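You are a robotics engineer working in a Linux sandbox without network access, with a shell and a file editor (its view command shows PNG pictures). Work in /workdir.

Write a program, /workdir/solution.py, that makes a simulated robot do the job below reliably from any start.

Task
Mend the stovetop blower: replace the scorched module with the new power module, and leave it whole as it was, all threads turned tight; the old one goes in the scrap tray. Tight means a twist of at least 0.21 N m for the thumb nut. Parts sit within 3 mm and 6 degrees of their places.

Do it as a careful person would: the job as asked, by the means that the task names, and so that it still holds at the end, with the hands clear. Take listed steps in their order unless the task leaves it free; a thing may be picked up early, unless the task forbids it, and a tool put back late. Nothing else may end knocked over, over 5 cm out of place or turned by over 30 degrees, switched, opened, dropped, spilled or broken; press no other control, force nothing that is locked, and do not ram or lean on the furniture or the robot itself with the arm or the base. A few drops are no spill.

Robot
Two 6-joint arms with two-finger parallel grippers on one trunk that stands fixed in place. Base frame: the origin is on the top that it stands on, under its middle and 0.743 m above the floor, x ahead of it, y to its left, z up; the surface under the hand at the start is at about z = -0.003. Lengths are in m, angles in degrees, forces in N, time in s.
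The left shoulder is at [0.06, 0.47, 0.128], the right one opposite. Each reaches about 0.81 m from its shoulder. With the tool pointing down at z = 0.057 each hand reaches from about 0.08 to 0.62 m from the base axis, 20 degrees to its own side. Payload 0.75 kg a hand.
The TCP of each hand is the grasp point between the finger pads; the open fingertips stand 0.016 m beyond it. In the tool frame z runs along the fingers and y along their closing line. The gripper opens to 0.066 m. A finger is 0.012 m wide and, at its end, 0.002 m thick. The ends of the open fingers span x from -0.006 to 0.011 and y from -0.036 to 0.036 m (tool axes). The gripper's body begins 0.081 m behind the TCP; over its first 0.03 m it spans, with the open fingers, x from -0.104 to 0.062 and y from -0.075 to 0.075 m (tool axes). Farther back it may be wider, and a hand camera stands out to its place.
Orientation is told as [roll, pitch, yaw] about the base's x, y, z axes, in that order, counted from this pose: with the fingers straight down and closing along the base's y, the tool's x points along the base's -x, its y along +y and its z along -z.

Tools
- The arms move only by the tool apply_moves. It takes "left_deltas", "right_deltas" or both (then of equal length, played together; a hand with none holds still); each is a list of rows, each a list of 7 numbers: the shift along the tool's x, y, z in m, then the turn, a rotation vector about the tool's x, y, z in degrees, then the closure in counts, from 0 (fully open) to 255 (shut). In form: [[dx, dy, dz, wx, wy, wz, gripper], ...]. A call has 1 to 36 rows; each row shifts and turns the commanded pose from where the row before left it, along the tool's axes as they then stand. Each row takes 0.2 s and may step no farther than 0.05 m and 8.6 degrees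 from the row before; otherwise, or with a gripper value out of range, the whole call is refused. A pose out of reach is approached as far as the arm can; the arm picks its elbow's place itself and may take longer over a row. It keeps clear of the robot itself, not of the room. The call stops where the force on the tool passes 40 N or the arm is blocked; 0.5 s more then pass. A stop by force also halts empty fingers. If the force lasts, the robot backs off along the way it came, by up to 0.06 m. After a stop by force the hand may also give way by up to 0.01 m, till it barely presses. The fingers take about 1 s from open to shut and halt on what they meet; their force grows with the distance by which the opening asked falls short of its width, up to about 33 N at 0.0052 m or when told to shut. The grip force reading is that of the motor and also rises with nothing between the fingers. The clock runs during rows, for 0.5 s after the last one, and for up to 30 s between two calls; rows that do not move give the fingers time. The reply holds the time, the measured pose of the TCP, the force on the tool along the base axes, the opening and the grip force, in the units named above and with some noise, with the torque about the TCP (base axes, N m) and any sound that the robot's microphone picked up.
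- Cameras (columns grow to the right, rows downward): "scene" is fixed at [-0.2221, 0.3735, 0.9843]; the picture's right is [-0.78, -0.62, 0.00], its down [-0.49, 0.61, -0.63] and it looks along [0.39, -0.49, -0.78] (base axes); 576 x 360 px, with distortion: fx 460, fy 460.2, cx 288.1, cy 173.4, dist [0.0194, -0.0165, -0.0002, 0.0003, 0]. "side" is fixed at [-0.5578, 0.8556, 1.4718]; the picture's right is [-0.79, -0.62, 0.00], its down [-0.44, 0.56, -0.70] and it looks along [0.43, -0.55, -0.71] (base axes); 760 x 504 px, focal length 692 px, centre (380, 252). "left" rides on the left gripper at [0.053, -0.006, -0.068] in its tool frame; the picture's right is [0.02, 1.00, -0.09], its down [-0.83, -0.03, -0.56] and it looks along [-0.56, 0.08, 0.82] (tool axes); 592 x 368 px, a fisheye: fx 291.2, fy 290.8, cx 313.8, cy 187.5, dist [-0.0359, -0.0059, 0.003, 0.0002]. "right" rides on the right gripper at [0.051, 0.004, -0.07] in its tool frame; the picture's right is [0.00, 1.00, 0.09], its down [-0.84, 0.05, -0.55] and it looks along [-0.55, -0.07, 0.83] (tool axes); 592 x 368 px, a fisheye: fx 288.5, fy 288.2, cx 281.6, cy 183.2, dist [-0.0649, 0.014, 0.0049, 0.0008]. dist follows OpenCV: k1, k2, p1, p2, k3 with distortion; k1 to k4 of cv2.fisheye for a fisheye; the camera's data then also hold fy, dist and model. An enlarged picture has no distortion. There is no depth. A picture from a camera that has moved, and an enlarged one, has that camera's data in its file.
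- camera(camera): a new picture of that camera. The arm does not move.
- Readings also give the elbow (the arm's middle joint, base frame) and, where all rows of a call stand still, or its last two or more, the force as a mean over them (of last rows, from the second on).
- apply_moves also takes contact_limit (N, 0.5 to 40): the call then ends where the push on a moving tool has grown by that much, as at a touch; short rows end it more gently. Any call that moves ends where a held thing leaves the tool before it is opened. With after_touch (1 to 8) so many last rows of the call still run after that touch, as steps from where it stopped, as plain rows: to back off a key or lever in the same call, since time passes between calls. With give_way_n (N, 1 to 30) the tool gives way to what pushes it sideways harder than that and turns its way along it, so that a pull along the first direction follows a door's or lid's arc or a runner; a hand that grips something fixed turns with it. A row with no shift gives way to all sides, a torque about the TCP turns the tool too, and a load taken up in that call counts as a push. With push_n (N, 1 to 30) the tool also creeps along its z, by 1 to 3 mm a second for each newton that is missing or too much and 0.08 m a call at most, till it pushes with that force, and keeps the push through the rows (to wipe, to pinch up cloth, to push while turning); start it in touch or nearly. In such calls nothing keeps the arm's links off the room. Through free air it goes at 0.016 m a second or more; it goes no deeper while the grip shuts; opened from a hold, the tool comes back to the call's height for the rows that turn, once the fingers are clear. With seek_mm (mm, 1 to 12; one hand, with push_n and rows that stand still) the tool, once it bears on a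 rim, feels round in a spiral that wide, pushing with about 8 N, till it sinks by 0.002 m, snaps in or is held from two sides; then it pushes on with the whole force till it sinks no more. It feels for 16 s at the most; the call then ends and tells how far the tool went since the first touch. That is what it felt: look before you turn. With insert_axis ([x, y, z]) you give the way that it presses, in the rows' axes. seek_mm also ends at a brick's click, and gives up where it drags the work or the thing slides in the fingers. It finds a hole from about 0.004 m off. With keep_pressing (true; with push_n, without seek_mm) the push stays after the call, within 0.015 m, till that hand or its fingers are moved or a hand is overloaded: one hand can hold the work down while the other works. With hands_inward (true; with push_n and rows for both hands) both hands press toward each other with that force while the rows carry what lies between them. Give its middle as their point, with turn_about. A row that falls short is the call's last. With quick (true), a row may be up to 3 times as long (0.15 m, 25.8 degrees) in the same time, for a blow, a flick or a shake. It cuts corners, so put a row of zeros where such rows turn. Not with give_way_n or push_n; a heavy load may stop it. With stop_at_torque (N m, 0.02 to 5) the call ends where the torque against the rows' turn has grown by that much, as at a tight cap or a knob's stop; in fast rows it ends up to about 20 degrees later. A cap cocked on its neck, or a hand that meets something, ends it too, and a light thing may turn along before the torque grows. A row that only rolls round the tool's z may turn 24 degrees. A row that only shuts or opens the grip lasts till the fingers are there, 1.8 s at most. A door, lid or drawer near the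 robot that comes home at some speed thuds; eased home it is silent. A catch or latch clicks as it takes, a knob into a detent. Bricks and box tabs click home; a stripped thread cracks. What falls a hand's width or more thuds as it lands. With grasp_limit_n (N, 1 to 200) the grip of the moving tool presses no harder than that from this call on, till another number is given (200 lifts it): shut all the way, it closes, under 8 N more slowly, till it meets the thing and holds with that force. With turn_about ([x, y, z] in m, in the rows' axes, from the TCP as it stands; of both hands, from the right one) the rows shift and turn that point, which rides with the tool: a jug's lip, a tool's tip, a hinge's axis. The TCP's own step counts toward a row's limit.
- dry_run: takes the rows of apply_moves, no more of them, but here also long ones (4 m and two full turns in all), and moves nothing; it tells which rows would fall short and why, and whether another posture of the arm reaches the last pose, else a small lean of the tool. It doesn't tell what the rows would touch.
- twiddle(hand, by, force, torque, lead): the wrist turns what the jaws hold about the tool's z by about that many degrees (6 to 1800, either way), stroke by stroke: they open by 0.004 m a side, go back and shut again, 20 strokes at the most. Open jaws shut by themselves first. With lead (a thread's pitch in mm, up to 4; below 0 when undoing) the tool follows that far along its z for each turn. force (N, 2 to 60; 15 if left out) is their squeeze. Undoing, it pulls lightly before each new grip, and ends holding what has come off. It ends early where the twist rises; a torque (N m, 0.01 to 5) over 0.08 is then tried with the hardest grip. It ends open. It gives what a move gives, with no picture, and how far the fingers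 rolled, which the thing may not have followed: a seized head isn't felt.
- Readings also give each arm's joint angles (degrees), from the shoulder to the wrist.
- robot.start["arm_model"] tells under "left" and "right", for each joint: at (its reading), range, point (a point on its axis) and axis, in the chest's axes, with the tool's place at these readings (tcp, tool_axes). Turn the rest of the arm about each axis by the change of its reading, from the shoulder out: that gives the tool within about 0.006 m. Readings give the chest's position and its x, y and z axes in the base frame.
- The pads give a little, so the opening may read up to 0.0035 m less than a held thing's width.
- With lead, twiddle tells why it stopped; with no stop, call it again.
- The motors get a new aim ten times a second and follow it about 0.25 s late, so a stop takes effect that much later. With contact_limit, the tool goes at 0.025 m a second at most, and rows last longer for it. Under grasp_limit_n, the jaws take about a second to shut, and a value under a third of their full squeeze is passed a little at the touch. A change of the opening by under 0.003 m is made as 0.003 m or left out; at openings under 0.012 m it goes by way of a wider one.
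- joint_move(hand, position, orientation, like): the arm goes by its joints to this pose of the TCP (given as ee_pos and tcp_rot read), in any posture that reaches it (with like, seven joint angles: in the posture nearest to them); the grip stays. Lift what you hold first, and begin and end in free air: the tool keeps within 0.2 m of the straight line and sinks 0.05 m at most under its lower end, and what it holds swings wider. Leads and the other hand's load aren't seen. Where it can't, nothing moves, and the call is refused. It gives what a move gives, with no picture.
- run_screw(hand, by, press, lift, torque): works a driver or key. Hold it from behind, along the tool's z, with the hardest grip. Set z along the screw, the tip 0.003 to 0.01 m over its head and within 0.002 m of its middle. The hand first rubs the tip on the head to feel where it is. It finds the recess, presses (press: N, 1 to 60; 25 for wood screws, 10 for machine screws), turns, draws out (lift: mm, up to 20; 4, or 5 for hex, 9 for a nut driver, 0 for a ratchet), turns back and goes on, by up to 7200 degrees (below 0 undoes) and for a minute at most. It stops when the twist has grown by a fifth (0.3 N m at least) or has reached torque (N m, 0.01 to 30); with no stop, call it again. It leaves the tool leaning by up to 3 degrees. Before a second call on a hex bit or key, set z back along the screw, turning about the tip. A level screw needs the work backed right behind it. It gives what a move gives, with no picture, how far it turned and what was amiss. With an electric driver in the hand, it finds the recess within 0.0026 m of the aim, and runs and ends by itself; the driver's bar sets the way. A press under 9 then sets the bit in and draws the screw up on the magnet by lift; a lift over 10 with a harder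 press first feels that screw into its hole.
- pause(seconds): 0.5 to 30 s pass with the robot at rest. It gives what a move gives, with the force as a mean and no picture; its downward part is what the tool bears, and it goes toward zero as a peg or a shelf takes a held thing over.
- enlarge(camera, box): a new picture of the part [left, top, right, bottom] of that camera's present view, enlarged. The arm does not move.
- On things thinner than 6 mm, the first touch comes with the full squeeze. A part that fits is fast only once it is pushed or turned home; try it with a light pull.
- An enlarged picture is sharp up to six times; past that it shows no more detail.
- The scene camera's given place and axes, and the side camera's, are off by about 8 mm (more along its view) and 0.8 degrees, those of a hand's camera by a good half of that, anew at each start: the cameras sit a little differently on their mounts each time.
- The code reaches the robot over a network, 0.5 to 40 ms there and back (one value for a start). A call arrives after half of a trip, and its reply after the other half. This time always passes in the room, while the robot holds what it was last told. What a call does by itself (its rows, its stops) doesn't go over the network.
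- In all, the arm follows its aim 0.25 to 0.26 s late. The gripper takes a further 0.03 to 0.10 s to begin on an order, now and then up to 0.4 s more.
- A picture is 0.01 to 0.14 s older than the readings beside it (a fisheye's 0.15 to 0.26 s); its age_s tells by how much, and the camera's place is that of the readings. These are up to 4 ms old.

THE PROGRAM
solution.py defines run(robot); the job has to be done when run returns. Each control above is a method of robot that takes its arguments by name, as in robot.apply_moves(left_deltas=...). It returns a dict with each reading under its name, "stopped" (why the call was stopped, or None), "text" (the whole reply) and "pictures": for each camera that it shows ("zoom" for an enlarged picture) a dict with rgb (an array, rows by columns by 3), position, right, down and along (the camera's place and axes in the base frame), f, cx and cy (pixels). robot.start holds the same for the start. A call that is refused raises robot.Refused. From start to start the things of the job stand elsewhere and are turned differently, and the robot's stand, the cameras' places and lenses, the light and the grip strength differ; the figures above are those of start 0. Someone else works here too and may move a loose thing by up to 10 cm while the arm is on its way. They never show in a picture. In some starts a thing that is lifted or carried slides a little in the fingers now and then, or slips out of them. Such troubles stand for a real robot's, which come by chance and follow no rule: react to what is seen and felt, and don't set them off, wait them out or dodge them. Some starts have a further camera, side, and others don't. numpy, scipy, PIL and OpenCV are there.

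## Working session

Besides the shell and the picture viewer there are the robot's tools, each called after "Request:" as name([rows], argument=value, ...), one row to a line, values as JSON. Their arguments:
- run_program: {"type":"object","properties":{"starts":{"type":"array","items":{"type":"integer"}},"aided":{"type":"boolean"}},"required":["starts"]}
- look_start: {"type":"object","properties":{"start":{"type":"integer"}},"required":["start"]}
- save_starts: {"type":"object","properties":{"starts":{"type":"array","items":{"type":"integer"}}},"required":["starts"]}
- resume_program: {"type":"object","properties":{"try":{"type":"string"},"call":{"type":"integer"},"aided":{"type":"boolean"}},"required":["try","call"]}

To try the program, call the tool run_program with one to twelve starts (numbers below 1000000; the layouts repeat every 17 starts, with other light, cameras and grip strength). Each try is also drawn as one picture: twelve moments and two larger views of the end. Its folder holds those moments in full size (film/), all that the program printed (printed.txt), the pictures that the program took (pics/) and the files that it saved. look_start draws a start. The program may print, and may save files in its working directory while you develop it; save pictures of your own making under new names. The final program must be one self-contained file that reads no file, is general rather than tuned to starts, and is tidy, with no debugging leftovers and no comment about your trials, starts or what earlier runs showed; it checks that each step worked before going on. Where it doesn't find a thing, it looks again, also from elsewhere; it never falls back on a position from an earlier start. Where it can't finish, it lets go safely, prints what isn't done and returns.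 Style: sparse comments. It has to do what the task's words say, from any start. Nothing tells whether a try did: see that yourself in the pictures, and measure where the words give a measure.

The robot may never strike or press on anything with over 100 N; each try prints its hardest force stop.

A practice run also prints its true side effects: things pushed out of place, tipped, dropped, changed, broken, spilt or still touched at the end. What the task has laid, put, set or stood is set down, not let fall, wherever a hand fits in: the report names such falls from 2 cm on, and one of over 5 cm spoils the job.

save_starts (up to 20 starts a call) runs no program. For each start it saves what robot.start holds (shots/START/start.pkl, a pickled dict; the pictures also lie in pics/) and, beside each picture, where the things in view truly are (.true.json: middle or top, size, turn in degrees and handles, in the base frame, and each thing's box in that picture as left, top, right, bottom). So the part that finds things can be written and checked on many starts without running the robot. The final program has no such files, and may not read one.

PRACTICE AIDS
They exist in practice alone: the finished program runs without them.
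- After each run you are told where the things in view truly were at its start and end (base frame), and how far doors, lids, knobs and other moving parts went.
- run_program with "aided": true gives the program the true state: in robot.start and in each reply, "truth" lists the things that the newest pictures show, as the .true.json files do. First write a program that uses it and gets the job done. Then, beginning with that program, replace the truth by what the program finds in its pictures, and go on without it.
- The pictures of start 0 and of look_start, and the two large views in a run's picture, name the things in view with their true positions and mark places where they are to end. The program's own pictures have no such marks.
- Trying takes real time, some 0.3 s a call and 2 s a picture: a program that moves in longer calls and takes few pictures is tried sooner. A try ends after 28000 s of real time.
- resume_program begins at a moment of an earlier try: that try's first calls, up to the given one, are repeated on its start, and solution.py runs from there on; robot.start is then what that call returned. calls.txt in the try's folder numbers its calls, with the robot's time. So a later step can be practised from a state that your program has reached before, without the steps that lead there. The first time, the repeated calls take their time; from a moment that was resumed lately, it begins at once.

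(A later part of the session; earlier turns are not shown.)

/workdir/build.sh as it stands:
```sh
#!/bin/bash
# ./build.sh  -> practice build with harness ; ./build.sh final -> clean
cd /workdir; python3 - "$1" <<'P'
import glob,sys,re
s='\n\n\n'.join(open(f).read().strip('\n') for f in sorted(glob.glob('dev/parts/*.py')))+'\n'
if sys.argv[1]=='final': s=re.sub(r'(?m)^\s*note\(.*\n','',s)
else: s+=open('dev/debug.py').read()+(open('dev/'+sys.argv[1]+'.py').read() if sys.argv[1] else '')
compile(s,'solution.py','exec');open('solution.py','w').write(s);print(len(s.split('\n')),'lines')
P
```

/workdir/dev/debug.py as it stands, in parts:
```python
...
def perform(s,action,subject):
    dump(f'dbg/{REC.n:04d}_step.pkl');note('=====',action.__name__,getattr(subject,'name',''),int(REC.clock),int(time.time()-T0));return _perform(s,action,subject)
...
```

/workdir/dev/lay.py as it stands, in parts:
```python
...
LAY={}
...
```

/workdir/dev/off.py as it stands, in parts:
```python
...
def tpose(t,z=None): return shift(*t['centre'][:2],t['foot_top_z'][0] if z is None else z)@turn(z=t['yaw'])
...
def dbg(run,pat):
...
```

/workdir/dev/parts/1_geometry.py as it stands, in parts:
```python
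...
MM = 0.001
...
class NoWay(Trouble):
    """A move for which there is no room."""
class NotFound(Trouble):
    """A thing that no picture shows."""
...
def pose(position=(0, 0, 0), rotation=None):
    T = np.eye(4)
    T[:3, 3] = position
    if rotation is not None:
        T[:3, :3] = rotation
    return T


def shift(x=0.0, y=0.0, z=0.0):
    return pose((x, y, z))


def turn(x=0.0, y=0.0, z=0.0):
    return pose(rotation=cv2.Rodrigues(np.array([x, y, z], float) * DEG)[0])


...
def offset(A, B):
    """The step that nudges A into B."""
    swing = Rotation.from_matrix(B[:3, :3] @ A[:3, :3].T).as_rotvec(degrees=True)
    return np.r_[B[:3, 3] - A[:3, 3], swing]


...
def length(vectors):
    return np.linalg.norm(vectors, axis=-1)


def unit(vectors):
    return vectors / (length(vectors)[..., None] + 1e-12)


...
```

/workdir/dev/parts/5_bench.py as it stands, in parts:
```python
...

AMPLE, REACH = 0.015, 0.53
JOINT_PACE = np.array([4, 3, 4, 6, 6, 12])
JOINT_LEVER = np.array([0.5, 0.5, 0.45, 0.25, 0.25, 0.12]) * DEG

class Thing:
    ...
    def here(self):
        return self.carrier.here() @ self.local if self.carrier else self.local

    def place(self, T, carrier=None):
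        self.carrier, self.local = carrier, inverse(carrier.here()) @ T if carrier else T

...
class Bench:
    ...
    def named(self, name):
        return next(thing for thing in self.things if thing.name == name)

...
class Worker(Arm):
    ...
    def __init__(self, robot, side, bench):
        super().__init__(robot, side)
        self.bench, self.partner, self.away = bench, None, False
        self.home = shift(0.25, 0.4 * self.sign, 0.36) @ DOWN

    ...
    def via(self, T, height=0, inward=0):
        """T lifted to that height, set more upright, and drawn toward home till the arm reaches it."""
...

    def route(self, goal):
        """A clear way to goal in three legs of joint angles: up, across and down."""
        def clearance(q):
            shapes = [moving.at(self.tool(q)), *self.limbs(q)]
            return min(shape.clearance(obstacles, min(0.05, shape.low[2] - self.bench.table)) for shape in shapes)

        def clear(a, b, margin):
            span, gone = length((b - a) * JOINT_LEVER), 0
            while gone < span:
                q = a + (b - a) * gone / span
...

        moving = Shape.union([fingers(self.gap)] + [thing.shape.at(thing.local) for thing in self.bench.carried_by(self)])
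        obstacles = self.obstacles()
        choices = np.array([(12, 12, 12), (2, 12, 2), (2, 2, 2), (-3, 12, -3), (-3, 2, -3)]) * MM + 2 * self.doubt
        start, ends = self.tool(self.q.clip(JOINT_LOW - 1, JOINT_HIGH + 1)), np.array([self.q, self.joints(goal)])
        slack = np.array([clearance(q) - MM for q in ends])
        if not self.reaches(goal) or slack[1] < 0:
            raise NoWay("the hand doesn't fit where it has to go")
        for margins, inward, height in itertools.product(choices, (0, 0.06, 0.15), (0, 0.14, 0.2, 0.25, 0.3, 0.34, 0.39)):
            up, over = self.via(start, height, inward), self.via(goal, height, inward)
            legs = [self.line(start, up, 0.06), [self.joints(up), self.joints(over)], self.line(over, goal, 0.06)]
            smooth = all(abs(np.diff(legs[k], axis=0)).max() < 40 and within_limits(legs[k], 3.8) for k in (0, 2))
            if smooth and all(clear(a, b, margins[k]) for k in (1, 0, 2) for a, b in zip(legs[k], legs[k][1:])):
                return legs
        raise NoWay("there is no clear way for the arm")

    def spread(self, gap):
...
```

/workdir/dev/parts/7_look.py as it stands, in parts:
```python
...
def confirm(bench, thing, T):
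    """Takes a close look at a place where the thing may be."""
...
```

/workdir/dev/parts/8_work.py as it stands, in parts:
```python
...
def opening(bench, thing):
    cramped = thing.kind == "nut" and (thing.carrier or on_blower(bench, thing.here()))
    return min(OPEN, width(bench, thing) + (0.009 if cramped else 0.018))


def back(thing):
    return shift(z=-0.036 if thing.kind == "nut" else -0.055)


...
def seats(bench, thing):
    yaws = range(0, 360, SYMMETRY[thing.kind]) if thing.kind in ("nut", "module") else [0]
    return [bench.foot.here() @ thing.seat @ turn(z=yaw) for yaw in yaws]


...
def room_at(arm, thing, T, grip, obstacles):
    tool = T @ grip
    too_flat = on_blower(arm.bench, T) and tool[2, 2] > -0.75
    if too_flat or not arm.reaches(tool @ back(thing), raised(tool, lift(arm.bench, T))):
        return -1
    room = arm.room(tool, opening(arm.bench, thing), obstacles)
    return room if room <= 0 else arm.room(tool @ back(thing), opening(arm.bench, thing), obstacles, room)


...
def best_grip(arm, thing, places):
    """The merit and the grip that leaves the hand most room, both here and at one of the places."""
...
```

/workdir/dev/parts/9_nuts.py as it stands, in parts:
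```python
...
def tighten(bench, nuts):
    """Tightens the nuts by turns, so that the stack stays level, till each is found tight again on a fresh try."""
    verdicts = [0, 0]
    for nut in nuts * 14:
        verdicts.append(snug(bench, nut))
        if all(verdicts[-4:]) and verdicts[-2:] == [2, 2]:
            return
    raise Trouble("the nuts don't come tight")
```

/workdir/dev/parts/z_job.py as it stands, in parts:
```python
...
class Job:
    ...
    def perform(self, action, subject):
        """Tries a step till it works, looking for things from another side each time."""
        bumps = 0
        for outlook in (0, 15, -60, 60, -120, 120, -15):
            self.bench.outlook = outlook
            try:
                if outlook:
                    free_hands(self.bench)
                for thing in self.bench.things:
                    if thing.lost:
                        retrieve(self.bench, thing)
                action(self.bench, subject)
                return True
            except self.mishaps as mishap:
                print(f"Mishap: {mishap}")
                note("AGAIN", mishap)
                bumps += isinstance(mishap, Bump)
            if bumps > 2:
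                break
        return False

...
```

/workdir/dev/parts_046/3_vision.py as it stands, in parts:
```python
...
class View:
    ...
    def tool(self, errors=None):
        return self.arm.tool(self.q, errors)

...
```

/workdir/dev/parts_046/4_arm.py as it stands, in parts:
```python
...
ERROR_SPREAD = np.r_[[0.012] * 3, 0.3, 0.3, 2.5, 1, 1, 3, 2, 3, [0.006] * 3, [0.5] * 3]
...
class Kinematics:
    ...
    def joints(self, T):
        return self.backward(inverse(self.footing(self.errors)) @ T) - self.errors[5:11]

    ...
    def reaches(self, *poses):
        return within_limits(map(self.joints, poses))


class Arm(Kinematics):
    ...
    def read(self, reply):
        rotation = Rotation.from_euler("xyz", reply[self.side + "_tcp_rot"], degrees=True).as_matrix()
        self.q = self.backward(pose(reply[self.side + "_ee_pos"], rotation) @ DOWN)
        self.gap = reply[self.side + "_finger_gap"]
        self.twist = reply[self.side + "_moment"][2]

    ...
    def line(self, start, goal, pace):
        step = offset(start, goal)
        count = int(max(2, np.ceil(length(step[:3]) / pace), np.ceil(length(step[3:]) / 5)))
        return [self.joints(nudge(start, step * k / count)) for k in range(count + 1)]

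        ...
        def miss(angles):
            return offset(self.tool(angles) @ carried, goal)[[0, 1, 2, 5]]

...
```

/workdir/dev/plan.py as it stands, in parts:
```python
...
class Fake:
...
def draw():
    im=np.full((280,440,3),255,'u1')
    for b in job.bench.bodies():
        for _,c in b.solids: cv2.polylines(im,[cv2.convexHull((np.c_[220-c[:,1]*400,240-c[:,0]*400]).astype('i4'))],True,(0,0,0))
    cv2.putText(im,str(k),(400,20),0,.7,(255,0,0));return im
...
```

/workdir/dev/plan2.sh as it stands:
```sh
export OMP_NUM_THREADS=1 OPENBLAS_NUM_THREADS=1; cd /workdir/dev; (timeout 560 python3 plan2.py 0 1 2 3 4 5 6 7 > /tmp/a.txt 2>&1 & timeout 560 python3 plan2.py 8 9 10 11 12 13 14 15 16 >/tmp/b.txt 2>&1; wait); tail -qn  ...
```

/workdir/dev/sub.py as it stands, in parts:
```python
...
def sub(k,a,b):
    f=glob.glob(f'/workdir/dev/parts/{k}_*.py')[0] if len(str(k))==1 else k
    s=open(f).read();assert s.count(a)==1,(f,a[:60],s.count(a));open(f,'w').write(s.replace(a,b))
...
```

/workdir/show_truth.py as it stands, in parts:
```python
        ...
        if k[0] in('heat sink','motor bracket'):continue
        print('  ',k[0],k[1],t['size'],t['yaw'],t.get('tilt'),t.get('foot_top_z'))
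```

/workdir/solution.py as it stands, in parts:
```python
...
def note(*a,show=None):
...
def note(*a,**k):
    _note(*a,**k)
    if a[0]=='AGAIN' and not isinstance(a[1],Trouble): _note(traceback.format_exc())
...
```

View /workdir/pics/m.png

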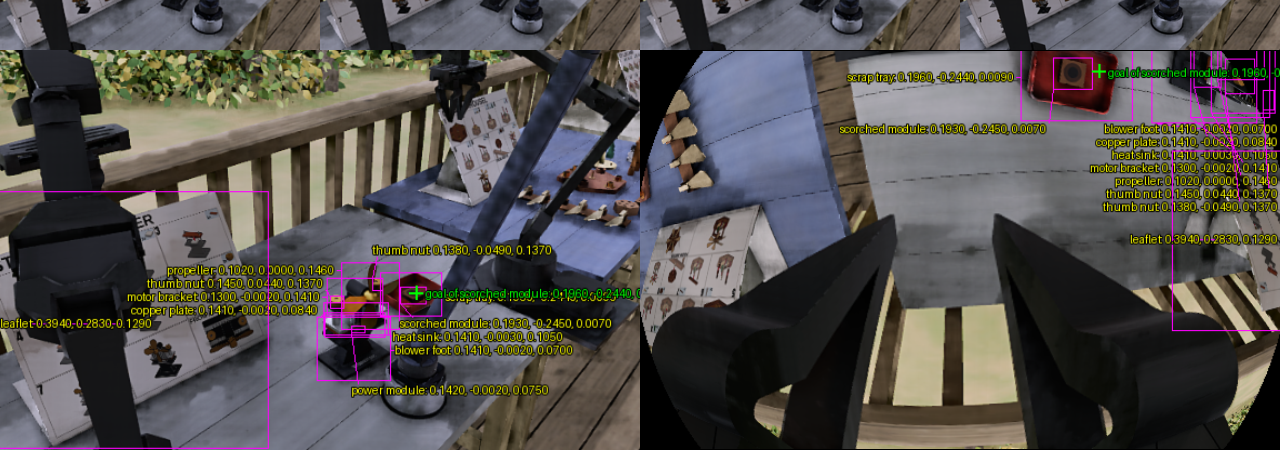

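```bash
cd /workdir; rm -rf runs/048*/pics; cat dev/parts/7_look.py; cat dev/sub.py
```

```text
# ---------------------------------------------------------------- keeping track of things

SYMMETRY = {"nut": 20, "module": 90, "copper": 180, "sink": 180, "tray": 180, "bracket": 360, "foot": 360}
SURE = {"nut": 0.5, "module": 0.52, "copper": 0.54, "sink": 0.54, "tray": 0.35, "bracket": 0.42, "foot": 0.4}
RECLINE = {"bracket": -43}

# other ways in which a part may lie (degrees about its x), each with the point to grip (mm),
# the hand's turns, and the angle at which to let it go so that it settles further on
Tumble = namedtuple("Tumble", "angle pivot spins release")
TUMBLES = {"nut": [Tumble(41, (0, 0, 8), (90, 270), 0), Tumble(90, (0, 0, 9), (90, 270), 25),
                   Tumble(180, (0, 0, 7.5), range(0, 360, 30), 102)],
           "bracket": [Tumble(-90, (0, -46, 24.5), (90, 270), -43), Tumble(85, (0, 0, 24.5), (90, 270), 5)],
           "sink": [Tumble(90, (0, 12, 19), (0, 180), 50), Tumble(180, (0, 0, 10), (0, 180), 125)],
           "copper": [Tumble(90, (0, 14, 4), (0, 180), 55)],
           "module": [Tumble(90, (0, 0, 6), (90, 270), 45)]}


def assembly(bench, thing):
    """The shape of a thing with all that is mounted on it, and the shapes that may hide it."""
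    parts = bench.carried_by(thing)
    return Shape.union([thing.shape] + [part.shape.at(part.local) for part in parts]), bench.bodies([thing, *parts])


def fit_module(view, thing, T, covers):
    """Fits a module on top of the blower, by its colour first, as the empty pocket has the same outline."""
    guesses = [raised(T, z * MM) @ turn(z=yaw) for z in (0, -2, 2) for yaw in range(-42, 48, 6)]
    found = view.match(thing.shape, guesses, 0.04, covers, thing.colour, keep=2)
    return best_of([(0, T)] + [refine(view, thing.shape, G, [0.002] * 3 + [2] * 3, covers) for _, G in found])


def locate(bench, view, thing, T, radius):
    """Fits a thing to the view within radius of T; gives the score and the pose."""
    def merit(fit):
        return fit[0] - 0.004 * length(offset(T, fit[1])[3:5])

    shape, covers = assembly(bench, thing)
    spread, steps = np.array([0.004, 0.004, 0.004, 3, 3, 3]), [[0] * 5 + [yaw] for yaw in (0, -5, 5, -10, 10)]
    if thing.carrier:
        _, across, along = view.tool()[:3, :3].T
        shares = np.arange(-0.7 * radius, 0.71 * radius, 0.0021)
        steps = [np.r_[slide * along, 1.4 * tilt / MM * across] for slide in shares for tilt in shares]
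    elif view.arm.blinkered():
        spread = np.array([0.003, 0.003, 0.00005, 0.01, 0.01, 3])
    elif thing.kind != "bracket" and not on_blower(bench, T):
        spread = np.array([0.005, 0.005, view.arm.doubt, 0.2, 0.2, 6])
    elif thing.kind == "module":
        return fit_module(view, thing, T, covers)
    near = refine(view, shape, T, spread, covers)
    if near[0] > SURE[thing.kind] + 0.16:
        return near
    found = view.match(shape, [nudge(T, step) for step in steps], radius, covers, keep=6, axes=T[:3, :3])
    fits = [refine(view, shape, G, 2 * spread, covers, (20, 14, 9, 6, 4, 3)[first:])
            for _, G in [near, *found] for first in (0, 2)]
    far = refine(view, shape, max(fits, key=merit)[1], spread, covers)
    return far if merit(far) > merit(near) + 0.01 else near


def look(arm, thing, radius=0.02, strictness=1):
    """Measures a thing, or the blower that it is mounted on; gives the view, or None if it isn't there."""
    bench = arm.bench
    whole = bench.foot if thing.carrier is bench.foot else thing
    view = arm.zoom(thing.body().centre, whole.shape.radius + radius)
    T = whole.here()
    if whole is bench.foot:
        T, strictness = shift(*T[:2, 3], bench.table) @ turn(z=heading(T[:2, 0])), 0.85
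    score, T = locate(bench, view, whole, T, radius)
    note("look", whole.name, score, offset(whole.here(), T) * [1e3, 1e3, 1e3, 1, 1, 1], show=(view, *assembly(bench, whole), T))
    if score < strictness * SURE[whole.kind]:
        return None
    whole.place(T, whole.carrier)
    return view


def misfit(bench, view, thing):
    """Measures how a mounted part sits; gives its offset from the seat in the blower's axes."""
    covers, foot, T = bench.bodies([thing]), bench.foot.here(), thing.here()
    if thing.kind == "nut":
        foot = raised(foot, bench.table - foot[2, 3])
        for _ in range(2):
            score, T = refine(view, thing.shape, T, [0.004, 0.004, 0.006, 0.3, 0.3, 0.01], covers, (20, 14, 9, 6, 4, 3, 3))
    elif thing.kind == "module":
        score, T = fit_module(view, thing, T, covers)
    else:
        score, T = best_of([refine(view, thing.shape, raised(T, z * MM), [0.002] * 3 + [2] * 3, covers) for z in (-2, 0, 2)])
    note("misfit", thing.name, score, offset(thing.seat, inverse(foot) @ T) * [1e3, 1e3, 1e3, 1, 1, 1], show=(view, thing.shape, covers, T))
    if score < SURE[thing.kind] * 0.8:
        thing.lost = True
        raise Trouble(f"the {thing.name} isn't seen in its seat")
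    return offset(thing.seat, inverse(foot) @ T)


def lying(bench, thing, angle=0):
    """The pose in which a thing rests on the table; as a rule the bracket leans back on a blade."""
    T = turn(x=angle or RECLINE.get(thing.kind, 0))
    return raised(T, bench.table - apply(T, thing.shape.corners)[:, 2].min())


def ways_of_lying(thing):
    return [0] + [tumble.angle for tumble in TUMBLES.get(thing.kind, ())]


def tumble_of(thing, T):
    """The way of lying that T is nearest to, or None for the proper one."""
    ways = [(0, None), (RECLINE.get(thing.kind, 0), None)] + [(way.angle, way) for way in TUMBLES.get(thing.kind, ())]
    return best_of([((T @ turn(x=-angle))[2, 2], way) for angle, way in ways])[1]


def candidates(bench, views, thing, angle):
    """Poses at which the thing may lie under these views, the likeliest first."""
    shape, found = assembly(bench, thing)[0], []
    covers = [other.body() for other in bench.things if thing not in (other, other.carrier) and other.local is not None
              and (other is not bench.tray or shape.radius > 0.04)]
    tiles, radius = ((-0.12, 0, 0.12), 0.065) if shape.high[2] > 0.05 else ((0,), 0.2)
    rest, yaws = lying(bench, thing, angle), range(0, 360 if angle % 180 else SYMMETRY[thing.kind], 10)
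    for view, x, y in itertools.product(views, tiles, tiles):
        eye, sight = view.camera()[:3, 3], view.tool()[:3, :3] @ SIGHT
        centre = (eye + sight * (bench.table - eye[2]) / sight[2])[:2] + [x, y]
        found += view.match(shape, [shift(*centre) @ turn(z=yaw) @ rest for yaw in yaws], radius, covers, thing.colour, 30)
    twins = [other.here() for other in bench.things if other.kind == thing.kind and other is not thing]
    poses = []
    for _, T in sorted(found, key=lambda result: -result[0]):
        nearby = [sum(length((T - other)[:3, 3]) < 0.02 for other in others) for others in (twins, poses)]
        if -0.07 < T[0, 3] < 0.58 and abs(T[1, 3]) < 0.6 and nearby[0] == 0 and nearby[1] < 2:
            poses.append(T)
    return poses


def lookalikes(bench, view, thing, T):
    """Other ways of lying that can be taken for T in this view."""
    if thing.kind == "nut":
        return [T @ shift(z=z * bench.scale * MM) @ turn(y=180) for z in (15, 20)]
    if thing.kind == "bracket" and tumble_of(thing, T):
        hub = pose(apply(SHAFT, [0, 0, BLADE_PLANE]) * bench.scale * MM)
        return [T @ hub @ turn(y=angle) @ turn(z=flip) @ inverse(hub) for angle in range(0, 360, 90) for flip in (0, 180)]
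    if thing.kind in ("bracket", "sink", "copper") and on_blower(bench, T):
        studs = [shift(x * bench.scale * MM) for x in (-STUD_X, STUD_X)]
        return [bench.foot.here() @ thing.seat @ stud @ turn(z=swing) @ inverse(stud)
                for stud in studs for swing in (-60, -40, -20, 20, 40, 60)]
    if thing.kind == "sink":
        faces = [turn(z=heading(T[:2, 0]) + yaw) @ lying(bench, thing, angle)
                 for angle, yaw in ((0, 0), (90, 0), (90, 180), (180, 0))]
        return [shift(*(thing.shape.at(T).centre - thing.shape.at(face).centre)[:2]) @ face for face in faces]
    eye, centre = view.camera()[:3, 3], thing.shape.at(T).centre
    stands = [other.body() for other in bench.carried_by(None) if other.kind in ("sink", "copper") and other is not thing]
    return [pose((eye - centre) * (stand.high[2] - T[2, 3]) / (eye - centre)[2]) @ T
            for stand in stands if thing.kind in ("copper", "module") and stand.hides(eye, centre[None], 0.02)[0]]


def propped(bench, view, thing, T):
    """The best fit, with a handicap, of a part that rests aslant with one side on something."""
    fits = []
    for tilt in ((7, 0), (-7, 0), (0, 6), (0, -6)):
        G = nudge(T, np.r_[0, 0, 0, apply(turn(z=heading(T[:2, 0])), [*tilt, 0])])
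        ray = view.camera()[:3, 3] - G[:3, 3]
        G = pose(ray * (thing.shape.at(T).low - thing.shape.at(G).low)[2] / ray[2]) @ G
        for _ in range(2):
            score, G = refine(view, thing.shape, G, [0.005] * 3 + [8] * 3, bench.bodies([thing]), (14, 9, 6, 4, 3))
        fits.append((score - 0.07, G))
    return best_of(fits)


def plausible(bench, view, thing, T):
    """Whether a fit can be the thing itself, rather than its likeness in something else."""
    body, covers, eye = thing.shape.at(T), bench.bodies([thing]), view.camera()[:3, 3]
    if body.low[2] < bench.table - 0.012 - 2 * view.arm.doubt:
        return False
    if thing.kind in ("foot", "tray") or thing.kind == "nut" and on_blower(bench, T):
        return True
    if any(cover.hides(eye, body.centre[None], -3 * MM)[0] for cover in [*bench.fixtures, bench.foot.body()]):
        return False
    if thing.kind in ("module", "copper") and T[2, 3] > bench.table + 0.025:
        return view.tinted(body, thing.colour, covers)
    if thing.kind in ("module", "nut"):
        core = np.array([[*body.centre[:2], body.low[2] + 10 * MM]])
        if any(other.distance(core, AMPLE) < 3 * MM or body.distance(other.edges[:, :3], AMPLE) < -3 * MM
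               for other in covers if other not in bench.fixtures):
            return False
    if thing.kind == "module":
        return view.tinted(body, "brass", covers) == (thing.colour == "brass")
    if thing.kind == "nut":
        return abs(body.low[2] - bench.table) < 7 * MM
    return not (thing.kind == "sink" and T[2, 2] < -0.5 and view.tinted(body, "warm", covers))


def slants(arm, thing, body, height):
    """Slants of the hand for a look at a body: straight down first, unless other things hide it from there."""
    def hidden(slant):
        T = arm.viewpoint(body.centre, height, arm.bench.outlook, *slant)
        if T is None:
            return 1
        eye = (T @ arm.mount)[:3, 3]
        return np.any([cover.hides(eye, body.edges[::3, :3]) for cover in covers], axis=0).mean() + 0.2 * any(slant)

    covers = assembly(arm.bench, thing)[1]
    return sorted([(0, 0), (0, 25), (0, -25), (25, 0), (-20, 0)], key=hidden)[:3]


def confirm(bench, thing, T):
    """Takes a close look at a place where the thing may be."""
    def merit(fit):
        hover = min(abs(thing.shape.at(fit[1]).low[2] - bench.table), 6 * MM)
        return fit[0] - 10 * hover * (thing.kind == "nut")

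    arm, body = bench.lookout(T), assembly(bench, thing)[0].at(T)
    height = np.clip(body.high[2] + 0.13, 0.2, 0.33)
    if not any(arm.overlook(body.centre, height, bench.outlook, *slant) for slant in slants(arm, thing, body, height)):
        return False
    view = arm.zoom(body.centre, body.radius + 0.04)
    score, T = locate(bench, view, thing, T, 0.04)
    fits = [locate(bench, view, thing, G, 0.01) for G in lookalikes(bench, view, thing, T)]
    score, T = max([(score, T), *fits], key=merit)
    if thing.kind in ("sink", "copper", "module") and not on_blower(bench, T):
        score, T = best_of([(score, T), propped(bench, view, thing, T)])
    note("confirm", thing.name, score, T[:3, 3] * 1e3, show=(view, *assembly(bench, thing), T))
    doubt = 0.05 if thing.kind == "nut" and tumble_of(thing, T) else 0
    found = score >= SURE[thing.kind] + doubt and plausible(bench, view, thing, T)
    if found:
        thing.refind(T)
    return found


def scan(bench):
    """Pictures of the whole table from both hands."""
    views = []
    for arm in bench.arms:
        for x, y, yaw, lean in ((0.13, 0.29, 0, 10), (0.08, 0.14, 0, 10), (0.22, 0.14, 0, 10), (0.3, 0.14, 180, 20),
                                (0.3, 0.33, 180, 20)):
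            with contextlib.suppress(NoWay):
                arm.travel(arm.via(shift(x, y * arm.sign, 0.36) @ turn(z=yaw) @ turn(y=lean) @ DOWN))
                views.append(arm.glance())
        arm.go_home()
    return views


def find_blower(bench, views):
    """Looks down on each likely nut till the whole blower shows."""
    nuts = sorted((nut for view in views for nut in spot_nuts(view)), key=lambda nut: -nut[0])
    for spin, (_, top) in zip((0, 60, -60, 120, -120, 0, 60, -60), nuts):
        arm = bench.arm_for(pose(top))
        score, T = spot_blower(arm.glance()) if arm.overlook(top, 0.36, spin) else (0, None)
        note("blower", score, top * 1e3)
        arm.go_home()
        if score > 0.22:
            return T
    raise NotFound("the blower can't be found")


def search(bench, thing, views=None):
    """Finds a thing in these views or round its last place, or else anywhere on the table."""
    def found(views, tries):
        return any(confirm(bench, thing, T) for angle in ways_of_lying(thing)
                   for T in candidates(bench, views, thing, angle)[:tries])

    def perched():
        with contextlib.suppress(NotFound):
            keep_track(bench, bench.named("heat sink"))
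        return confirm(bench, thing, perches(bench, thing)[0])

    if thing.kind == "copper" and thing.here()[2, 3] > bench.table + 0.025 and perched():
        return
    if not views:
        arm, spot = bench.lookout(thing.here()), thing.here()[:3, 3]
        views = [arm.glance() for spin, outward, sideways in ((0, 0, 0), (110, 10, 18), (-110, 10, -18))
                 if arm.overlook(spot, 0.36, bench.outlook + spin, outward, sideways)]
    if not (found(views, 3) or thing.kind == "copper" and perched() or found(scan(bench), 6)):
        raise NotFound(f"the {thing.name} can't be found")


def keep_track(bench, thing):
    if not confirm(bench, thing, thing.here()):
        search(bench, thing)


def tune(arm, known):
    """Calibrates an arm on views of the whole blower from all round."""
    bench, views = arm.bench, []
    T = bench.foot.here()
    crown = apply(T, [0, 0, 0.14])
    for spin, outward, sideways in ((0, 0, 0), (50, 25, 15), (100, 5, -15), (150, 20, 0), (60, 30, -20), (0, 35, 0),
                                    (-60, 10, -20), (-100, 25, 20), (-150, 10, 0), (-30, 5, 20)):
        if arm.overlook(crown, 0.285 + outward * MM, spin, outward, sideways):
            views.append(arm.zoom(crown, 0.1))
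    arm.go_home()
    return calibrate(arm, views, T, bench.scale, known)
import glob
def sub(k,a,b):
    f=glob.glob(f'/workdir/dev/parts/{k}_*.py')[0] if len(str(k))==1 else k
    s=open(f).read();assert s.count(a)==1,(f,a[:60],s.count(a));open(f,'w').write(s.replace(a,b))
def redef(k,name,new):
    "replace a top-level or method definition"
    import re
    f=glob.glob(f'/workdir/dev/parts/{k}_*.py')[0];L=open(f).read().split('\n')
    I=[i for i,l in enumerate(L) if re.match(rf'\s*(def|class) {name}\b',l)];assert len(I)==1,(name,I);i=I[0];ind=len(L[i])-len(L[i].lstrip());j=i+1
    while j<len(L) and (not L[j].strip() or len(L[j])-len(L[j].lstrip())>ind): j+=1
    if new:
        while not L[j-1].strip(): j-=1
    open(f,'w').write('\n'.join(L[:i]+(new.strip('\n').split('\n') if new else [])+L[j:]))
```

```bash
cd /workdir/dev; python3 - <<'E'
from sub import *
sub(5,'''    def route(self, goal):
''','''    def climb(self, T, height, inward, knee):
        """Joint angles from T up to that height, by way of the knee's height if that lies between."""
        stops = [T] + [self.via(T, knee)] * int(T[2, 3] + 0.03 < knee < height) + [self.via(T, height, inward)]
        return [self.joints(T)] + [q for a, b in zip(stops, stops[1:]) for q in self.line(a, b, 0.06)[1:]]

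    def route(self, goal):
''')
sub(5,'''        for margins, inward, height in itertools.product(choices, (0, 0.06, 0.15), (0, 0.14, 0.2, 0.25, 0.3, 0.34, 0.39)):
            up, over = self.via(start, height, inward), self.via(goal, height, inward)
            legs = [self.line(start, up, 0.06), [self.joints(up), self.joints(over)], self.line(over, goal, 0.06)]
''','''        for margins, knee, inward, height in itertools.product(choices, (0, 0.2), (0, 0.06, 0.15), HEIGHTS):
            up, down = (self.climb(T, height, inward, knee) for T in (start, goal))
            legs = [up, [up[-1], down[-1]], down[::-1]]
''')
sub(5,'''        raise NoWay("there is no clear way for the arm")
''','''        self.dead_ends.append(goal)
        raise NoWay("there is no clear way for the arm")

    def barred(self, T):
        """Whether the arm has twice found no way to about this pose."""
        misses = [offset(T, goal) for goal in self.dead_ends]
        return sum(length(miss[:3]) < 0.03 and length(miss[3:]) < 35 for miss in misses) > 1
''')
sub(5,'self.bench, self.partner, self.away = bench, None, False','self.bench, self.partner, self.away, self.dead_ends = bench, None, False, []')
sub(5,'AMPLE, REACH = 0.015, 0.53\n','AMPLE, REACH = 0.015, 0.53\nHEIGHTS = (0, 0.14, 0.2, 0.25, 0.3, 0.34, 0.39)\n')
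sub(8,"    if too_flat or not arm.reaches(","    if too_flat or arm.barred(tool @ back(thing)) or not arm.reaches(")
sub('z','''        bumps = 0
''','''        bumps = 0
        for arm in self.bench.arms:
            arm.dead_ends = []
''')
sub(9,'nuts * 14','nuts * 20')
sub(7,'T[0, 3] < 0.58','T[0, 3] < 0.64')
E
cat > t20.py <<'E'
exec(open('pv.py').read())
for n,J,x in dbg('048_start527','0801_step'):
    b=J.bench;th=b.named('second nut')
    for a in b.arms: a.dead_ends=[]
    for k in range(4):
        a=b.main;t=time.time()
        m,g=best_grip(a,th,seats(b,th));print(a.side,m,time.time()-t)
        if g is None: continue
        T=th.here()@g@back(th);print(a.joints(T).round())
        a.gap=opening(b,th)
        try: L=a.route(T);print('ok',[a.tool(q)[:3,3].round(2).tolist() for q in L[2]],time.time()-t)
        except Trouble as e: print(e)
        a.dead_ends+=[T,T]
E
python3 t20.py; cat plan5.py; grep -n "def offset" -A6 parts/1_geometry.py
```

```text
left 0.010222927633182513 0.388958215713501
[-71.  38.  67.   4.  74. -72.]
ok [[0.24, 0.04, 0.3], [0.24, 0.01, 0.25], [0.24, -0.02, 0.2], [0.24, -0.02, 0.15], [0.24, -0.02, 0.1], [0.24, -0.02, 0.05]] 2.4783966541290283
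left 0.007730549381554552 0.658902645111084
[-72.  47.  52.   7.  88.  16.]
ok [[0.24, 0.04, 0.3], [0.24, 0.01, 0.25], [0.24, -0.02, 0.2], [0.24, -0.02, 0.15], [0.24, -0.03, 0.1], [0.24, -0.03, 0.05]] 2.475653648376465
left 0.007063438531515698 0.5414755344390869
[ -72.   45.   54.    7.   87. -164.]
ok [[0.24, 0.04, 0.3], [0.24, 0.01, 0.25], [0.24, -0.02, 0.2], [0.24, -0.02, 0.15], [0.24, -0.02, 0.1], [0.24, -0.02, 0.05]] 2.5222115516662598
left 0.0060641409371610345 0.42352724075317383
[-64.  37.  71. -13.  71.  90.]
ok [[0.25, 0.04, 0.3], [0.25, 0.03, 0.25], [0.25, 0.02, 0.2], [0.25, 0.01, 0.15], [0.25, -0.0, 0.1], [0.25, -0.01, 0.05]] 0.5144863128662109
# draws berths and carry paths for layouts; prints fall-risk shares
src=open('plan.py').read().split("for k in map(int,sys.argv")[0];exec(src)
_f=Arm.follow;PATH=[]
def follow2(s,path,free=True):
    for t in s.bench.carried_by(s):
        if len(path)>4: PATH.extend((t.kind,apply(s.tool(q)@t.local,t.shape.centre)) for q in path)
    _f(s,path,free)
Arm.follow=follow2
COL={'nut':(0,160,0),'bracket':(255,0,0),'sink':(0,0,255),'copper':(255,150,0),'module':(200,0,200)}
for k in map(int,sys.argv[1:]):
    L=LAY[k];OUT=[];PATH.clear();t=time.time();job=Job(Fake(k));im=None
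    try:
        while job.steps:
            st=job.steps.pop(0)[1:]
            if st[0] is scrap: im=draw()
            st[0](job.bench,st[1])
    except Trouble as e: OUT.append('FAIL '+st[0].__name__+' '+str(e));im=draw()
    for kind,p in PATH: cv2.circle(im,(int(220-p[1]*400),int(240-p[0]*400)),2 if p[2]>.13 else 1,COL[kind],-1)
    cv2.imwrite(f'/tmp/lay{k:02d}.png',im[30:,50:390,::-1])
    print(k,int(time.time()-t),' '.join(o for o in OUT[2:] if o[0] in 'LRF').replace('/0',''),'| minx',*[round(100*min([p[0] for kd,p in PATH if kd==c] or [9])) for c in('bracket','nut','sink')],flush=True)
63:def offset(A, B):
64-    """The step that nudges A into B."""
65-    swing = Rotation.from_matrix(B[:3, :3] @ A[:3, :3].T).as_rotvec(degrees=True)
66-    return np.r_[B[:3, 3] - A[:3, 3], swing]
67-
68-
69-def raised(T, height):
```

```bash
cd /workdir/dev; cat plan.py; cat plan2.sh; cat lay.py | head -20; ls ../shots | wc -l
```

```text
exec(open('off.py').read())
from lay import LAY
import traceback
class Fake:
    Refused=KeyError
    def __init__(s,k): s.start=pickle.load(open(f'/workdir/shots/{k}/start.pkl','rb'))
def follow(s,path,free=True):
    bad=[q for q in path if ((q<JOINT_LOW-3)|(q>JOINT_HIGH+3)).any()]
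    if bad: print('   LIMIT',bad[0].round())
    s.q=s.aim=path[-1]
Arm.follow=follow;Arm.jump=lambda s,q:follow(s,[q])
def jaws(s,g,sq=None): s.gap=g or W[0];s.closure=0 if g else 255
Arm.jaws=jaws;W=[0];Arm.trim=Arm.touch_down=Arm.relax=lambda *a:None
_pick=pick
def pick(a,t,p): W[0]=width(a.bench,t);_pick(a,t,p);L=inverse(t.local);OUT.append('%s%s:%d/%d@%d'%(a.side[0].upper(),t.name[:3],G[0],round(np.arccos(min(1,-L[2,2]))/DEG),100*a.span(t.here())))
def look(*a): return True
def misfit(*a): return np.zeros(6)
def thread_on(a,t,g): a.q=a.joints(raised(g,.007)@inverse(t.local))
def run_down(b,n): s=Spanner(b,n);let_go(s.arm,n);return True
def snug(b,n): s=Spanner(b,n);_lg(s.arm,n);OUT.pop();return 2
def undo(b,n): s=Spanner(b,n);a=s.arm;n.local=raised(n.seat,.007);s.centre(.004);W[0]=width(a.bench,n);a.jaws(0);take_up(a,n)
def note(*a,**k):
    if a[0]=='grip': G[0]=a[2]
    if a[0]=='stroke room': OUT.append('s%d(%.1f)'%(a[1],a[2]))
G=[0];_lg=let_go
def let_go(a,t): OUT.append('>%d'%(100*a.span(t.here())));_lg(a,t)
Arm.zoom=Arm.glance=lambda *a:None
def find_blower(*v): return tpose(L['blower foot'])
def spot_leaflet(*a): return tpose(L['leaflet'])@turn(z=90)@shift(-.096)
def fit_leaflet(*a): return easel(5).at(spot_leaflet())
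def feel_top(*a): return 0
def plausible(*a): return True
def lookalikes(*a): return []
def propped(*a): return 0,None
def calibrate(a,v,T,s,k): a.doubt=2*MM;OUT.append(f'{a.side}{len(v)}');return T,L['blower foot']['size'][0]/.124
def search(b,t,v=None):
    x=L['scrap'];t.place(tpose(L['power module']) if t.kind=='module' else shift(*x['top'][:2],b.table)@turn(z=x['yaw']));assert confirm(b,t,t.here())
def locate(b,v,t,T,r): return 1,T
ims=[]
def draw():
    im=np.full((280,440,3),255,'u1')
    for b in job.bench.bodies():
        for _,c in b.solids: cv2.polylines(im,[cv2.convexHull((np.c_[220-c[:,1]*400,240-c[:,0]*400]).astype('i4'))],True,(0,0,0))
    cv2.putText(im,str(k),(400,20),0,.7,(255,0,0));return im
for k in map(int,sys.argv[1:]):
    L=LAY[k];OUT=[];t=time.time();job=Job(Fake(k));im=None
    try:
        while job.steps:
            st=job.steps.pop(0)[1:];st[0](job.bench,st[1])
    except Trouble as e:
        tb=e.__traceback__
        while tb.tb_next: tb=tb.tb_next
        F=tb.tb_frame.f_locals;ims.append(draw())
        if 'ends' in F:
            a=F['self']
            for q in F['ends']: print('  ',a.side,q.round(),(a.tool(q)[:3,3]*1e3).round(),[round(1e3*F['clearance'](x)) for x in a.line(a.tool(q),a.via(a.tool(q),.3),.02)],a.joints(a.via(a.tool(q),.3)).round())
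        OUT.append('FAIL '+st[0].__name__+' '+str(e)+' '+str([f.name for f in traceback.extract_tb(e.__traceback__)][2:]))
    print(k,int(time.time()-t),' '.join(OUT).replace('/0','').replace(' >','>'),flush=True)
if ims: tile(ims,3,'/workdir/pics/m%s.png'%sys.argv[1])
import json,glob,numpy as np
LAY={}
for s in range(17):
    th={}
    for f in sorted(glob.glob(f'/workdir/shots/{s}/pics/*.true.json')):
        for t in json.load(open(f))['things']: th[t['name']]=t
    LAY[s]=th
if __name__=='__main__':
  for s,th in LAY.items():
    f=lambda n:(lambda t:'%5d %5d %4d'%(*(np.array(t.get('centre',t.get('top'))[:2])*1000),t['yaw']))(th[n]) if n in th else '      ?        '
    print('%2d'%s,'blower',f('blower foot'),'s%.2f'%(th['blower foot']['size'][0]/.124),'| mod',f('power module'),'| tray',f('scrap'),th['scrap']['size'],'| leaf',f('leaflet'))
17cat: plan2.sh: No such file or directory
```

```bash
cd /workdir/dev; python3 lay.py | cut -c1-110; cat > plan6.py <<'E'
# Monte Carlo of the planner on jittered layouts: plan6.py SEED...
src=open('plan.py').read().split("for k in map(int,sys.argv")[0];exec(src)
import copy,io
def tray_pose(b): x=L['scrap'];return shift(*x['top'][:2],b.table)@turn(z=x['yaw'])
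def search(b,t,v=None):
    if v: t.place(tpose(L['power module']) if t.kind=='module' else tray_pose(b))
    if not confirm(b,t,t.here()): raise NotFound('no view of '+t.name)
def calibrate(a,v,T,s,k):
    a.doubt=2*MM;a.errors=ERR[a.side];return T,L['blower foot']['size'][0]/.124
for seed in map(int,sys.argv[1:]):
    R=np.random.default_rng(seed);k=seed%17;L=copy.deepcopy(LAY[k]);dz=R.uniform(-.006,.006)
    for n,t in L.items():
        key='centre' if 'centre' in t else 'top';d=R.normal(0,.008,2).clip(-.012,.012)
        if n=='blower foot':
            r=unit(np.array(t[key][:2]));d-=r*min(0,d@r)
            t['size'][0]=.124*R.uniform(.92,1.08)
        t[key][0]+=d[0];t[key][1]+=d[1];t['yaw']=t.get('yaw',0)+R.normal(0,2 if n=='leaflet' else 8)
        if 'foot_top_z' in t: t['foot_top_z'][0]+=dz
    ERR={s:R.normal(0,1,len(ERROR_SPREAD))*ERROR_SPREAD*.5 for s in('left','right')}
    OUT=[];t=time.time();job=Job(Fake(k));buf=io.StringIO()
    with contextlib.redirect_stdout(buf):
        while job.steps and job.perform(*job.steps[0][1:]): del job.steps[0]
    n=sum(o[0] in 'LR' for o in OUT)
    if job.steps: cv2.imwrite(f'/tmp/fail{seed}.png',draw())
    print(seed,k,int(time.time()-t),'picks',n,('FAIL '+job.steps[0][0]) if job.steps else 'ok',buf.getvalue().replace('Mishap: ','').replace('\n','; ')[:200],flush=True)
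E
export OMP_NUM_THREADS=1 OPENBLAS_NUM_THREADS=1; timeout 560 python3 plan6.py $(seq 0 2 60) > /tmp/a.txt 2>&1 & timeout 560 python3 plan6.py $(seq 1 2 61) > /tmp/b.txt 2>&1; wait; cat /tmp/a.txt /tmp/b.txt | sort -n
```

```text
 0 blower   129    68  -10 s1.03 | mod    99   -51 -172 | tray    69  -234    6 [0.116, 0.089] | leaf   449   
 1 blower   257  -101  -91 s1.06 | mod   273    95  111 | tray   218  -299  -89 [0.124, 0.087] | leaf   481   
 2 blower   135   -53  -68 s1.08 | mod   151    73 -180 | tray   136  -288  -87 [0.119, 0.092] | leaf   446   
 3 blower   248   117 -110 s1.07 | mod   112    13  177 | tray    51  -173  -88 [0.116, 0.09] | leaf   466   3
 4 blower   185   -64  -92 s1.04 | mod    -4  -181 -175 | tray   191  -242 -104 [0.116, 0.092] | leaf   386   
 5 blower   200   204 -121 s1.03 | mod    98  -159 -124 | tray   155   -21  -62 [0.124, 0.087] | leaf   447   
 6 blower   285    29  -86 s0.98 | mod    80    72    7 | tray   147  -274  -79 [0.115, 0.091] | leaf   462   
 7 blower   199   185 -107 s0.98 | mod   172    -8  -82 | tray   223  -110  130 [0.119, 0.089] | leaf   398   
 8 blower   132     2  -72 s0.99 | mod    40  -147 -155 | tray   220  -119   24 [0.118, 0.089] | leaf   362   
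 9 blower   136   -13 -100 s1.04 | mod    43  -113 -159 | tray   222  -257  -89 [0.119, 0.09] | leaf   326   3
10 blower   131    97  -32 s0.93 | mod   106  -274  159 | tray   254  -130  128 [0.119, 0.094] | leaf   421   
11 blower   154  -141 -108 s0.93 | mod   111    12   51 | tray    23  -307 -163 [0.121, 0.087] | leaf   460   
12 blower    92  -126 -137 s0.94 | mod   207   -93 -137 | tray   237  -335  -92 [0.117, 0.093] | leaf   390   
13 blower   171    98 -125 s1.04 | mod   202   -31  -21 | tray   204  -233  -91 [0.12, 0.088] | leaf   339   4
14 blower    83   171 -122 s0.94 | mod   204   -13 -113 | tray   158  -248  -89 [0.117, 0.091] | leaf   382   
15 blower   163   -10  -66 s0.93 | mod   177   148  120 | tray   196  -244  -96 [0.117, 0.09] | leaf   394   2
16 blower   161    17 -108 s0.94 | mod   199   189  -54 | tray    90  -226  -23 [0.121, 0.087] | leaf   446   
0 0 13 picks 11 ok 
1 1 11 picks 10 ok 
2 2 15 picks 10 ok 
3 3 9 picks 11 ok 
4 4 8 picks 10 ok 
5 5 10 picks 11 ok 
6 6 8 picks 10 ok 
7 7 9 picks 10 ok 
8 8 11 picks 10 ok 
9 9 6 picks 10 ok 
10 10 15 picks 12 ok 
11 11 12 picks 10 ok 
12 12 11 picks 10 ok 
13 13 10 picks 11 ok 
14 14 10 picks 11 ok 
15 15 11 picks 10 ok 
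16 16 12 picks 10 ok 
17 0 15 picks 11 ok 
18 1 12 picks 10 ok 
19 2 13 picks 10 ok 
20 3 11 picks 11 ok 
21 4 8 picks 10 ok 
22 5 12 picks 11 ok 
23 6 13 picks 11 ok 
24 7 11 picks 10 ok 
25 8 17 picks 10 ok 
26 9 10 picks 10 ok 
27 10 16 picks 12 ok 
28 11 12 picks 10 ok 
29 12 11 picks 10 ok 
30 13 11 picks 11 ok 
31 14 10 picks 11 ok 
32 15 12 picks 10 ok 
33 16 12 picks 10 ok 
34 0 14 picks 11 ok 
35 1 10 picks 10 ok 
36 2 12 picks 10 ok 
37 3 11 picks 11 ok 
38 4 12 picks 10 ok 
39 5 12 picks 11 ok 
40 6 11 picks 11 ok 
41 7 9 picks 10 ok 
42 8 9 picks 10 ok 
43 9 11 picks 10 ok 
44 10 10 picks 12 ok 
45 11 8 picks 10 ok 
46 12 9 picks 10 ok 
47 13 13 picks 11 ok 
48 14 10 picks 11 ok 
49 15 8 picks 10 ok 
50 16 9 picks 10 ok 
51 0 14 picks 11 ok 
52 1 10 picks 10 ok 
53 2 12 picks 10 ok 
54 3 11 picks 11 ok 
55 4 12 picks 10 ok 
56 5 11 picks 11 ok 
57 6 15 picks 11 ok 
58 7 10 picks 10 ok 
59 8 11 picks 10 ok 
60 9 19 picks 11 ok 
61 10 15 picks 12 ok 
```

```bash
cd /workdir; awk '/put_on heat sink/{f=1} /put_on motor/{f=0} f' runs/048_start527/log.txt | grep -vE "  moved|look heat" | cut -c1-110 | head -70; cat en
```

```text
475 ===== put_on heat sink 1108 946
475 grip heat sink 15.00
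476 grip heat sink 15.00
484 closed heat sink -0.16 [-1.2 1.0 -0.3 -0.1 0.4 0.1]
490 look blower 0.59 [0.2 1.4 1.3 0.2 -0.1 0.0]
507 entry 0 0 [0.8 0.2] [0.5 0.1 59.4 -0.5 -0.3 -0.2]
528 entry 0 0 [1.0 0.4] [0.2 1.3 59.1 -0.0 -0.4 0.3]
539 entry 0 0 [1.0 0.3] [1.4 0.2 59.2 -0.8 -0.3 -0.1]
546 entry 0 0 [0.9 0.3] [-0.7 0.7 59.3 -0.4 -0.3 0.1]
555 entry 0 0 [0.9 0.2] [0.3 2.1 59.3 -0.4 -0.3 -0.2]
572 entry 0 0 [0.8 0.6] [0.8 -0.4 59.2 -0.7 -0.0 -0.3]
592 entry 0 0 [0.6 0.1] [2.1 1.6 59.5 -0.2 -0.3 -0.2]
608 entry 0 0 [1.4 0.9] [-1.6 -0.8 58.7 -0.3 -0.2 0.1]
625 entry 0 0 [0.8 0.3] [1.6 -1.3 59.3 -0.5 -0.2 0.1]
635 entry 0 0 [0.8 0.2] [-1.3 2.0 59.3 0.0 -0.4 -0.3]
637 AGAIN the heat sink doesn't go onto the studs
642 look blower 0.63 [0.2 -0.1 0.0 0.0 0.0 -0.1]
660 entry 0 0 [0.8 0.5] [0.5 0.2 59.2 -0.2 -0.1 -0.3]
671 entry 0 0 [0.8 0.5] [0.4 -0.3 59.2 -0.3 -0.1 0.1]
691 entry 0 0 [0.9 0.2] [1.2 0.4 59.3 0.0 -0.4 -0.3]
713 entry 0 0 [1.1 1.0] [-1.5 -0.1 58.8 -0.2 0.0 0.0]
727 entry 0 0 [1.2 0.4] [-0.3 1.1 59.1 -0.6 -0.3 -0.3]
736 entry 0 0 [4.7 4.7] [-0.4 -1.3 55.2 0.1 -0.0 -0.1]
738 entry 0 0 [11.9 12.6] [-0.4 -0.9 47.6 1.5 0.1 0.1]
740 entry 0 0 [15.3 22.1] [-1.2 -0.9 41.2 2.8 3.4 0.1]
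754 entry 0 0 [4.1 4.1] [-0.3 -0.8 55.7 0.0 0.0 0.1]
756 entry 0 0 [10.5 11.1] [0.0 -1.1 49.0 1.0 0.2 0.1]
758 entry 0 0 [17.6 18.9] [-0.1 -1.2 41.6 2.1 0.4 0.1]
760 touch 5.65 -0.05
761 touch 0.87 -0.92
762 mounted heat sink [-0.2 -0.5 -1.0 0.3 -0.0 0.0]
765 look blower 0.68 [-0.4 -0.7 -0.8 0.0 -0.1 0.1]
765 misfit heat sink 0.70 [0.1 -0.1 0.0 -0.2 -0.2 -0.0]
#!/usr/bin/env python3
# en RUNGLOB word : entry depths
import sys,glob,re
for d in sorted(glob.glob('/workdir/runs/'+sys.argv[1])):
    on=False;o=[]
    for l in open(d+'/log.txt'):
        if '=====' in l: on='put_on' in l and sys.argv[2] in l
        if not on: continue
        w=l.replace('[',' ').replace(']',' ').split()
        if w[1]=='entry': o.append('%s/%s'%(w[-8],w[-7]))
        if w[1]=='mounted': o.append('M'+w[-4])
        if w[1]=='AGAIN': o.append('{%s %s}'%(w[0],l.split(':')[-1].strip()[:28]))
    if o: print(d.split('/')[-1].replace('_start',':'),*o[:30])
```

```bash
cd /workdir; ./build.sh final; grep -c "note(" solution.py; grep -nE "truth|open\(|pickle|os\." solution.py | head; python3 -m pyflakes solution.py 2>/dev/null | head; cp -r dev/parts dev/parts_049; cp solution.py dev/sol_049.py; for s in 524 525 528 530 532 533 535 536; do rm -f runs/048_start$s/dbg/*.pkl; done; du -sh .
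```

```text
2143 lines
0
1.7G	.
```

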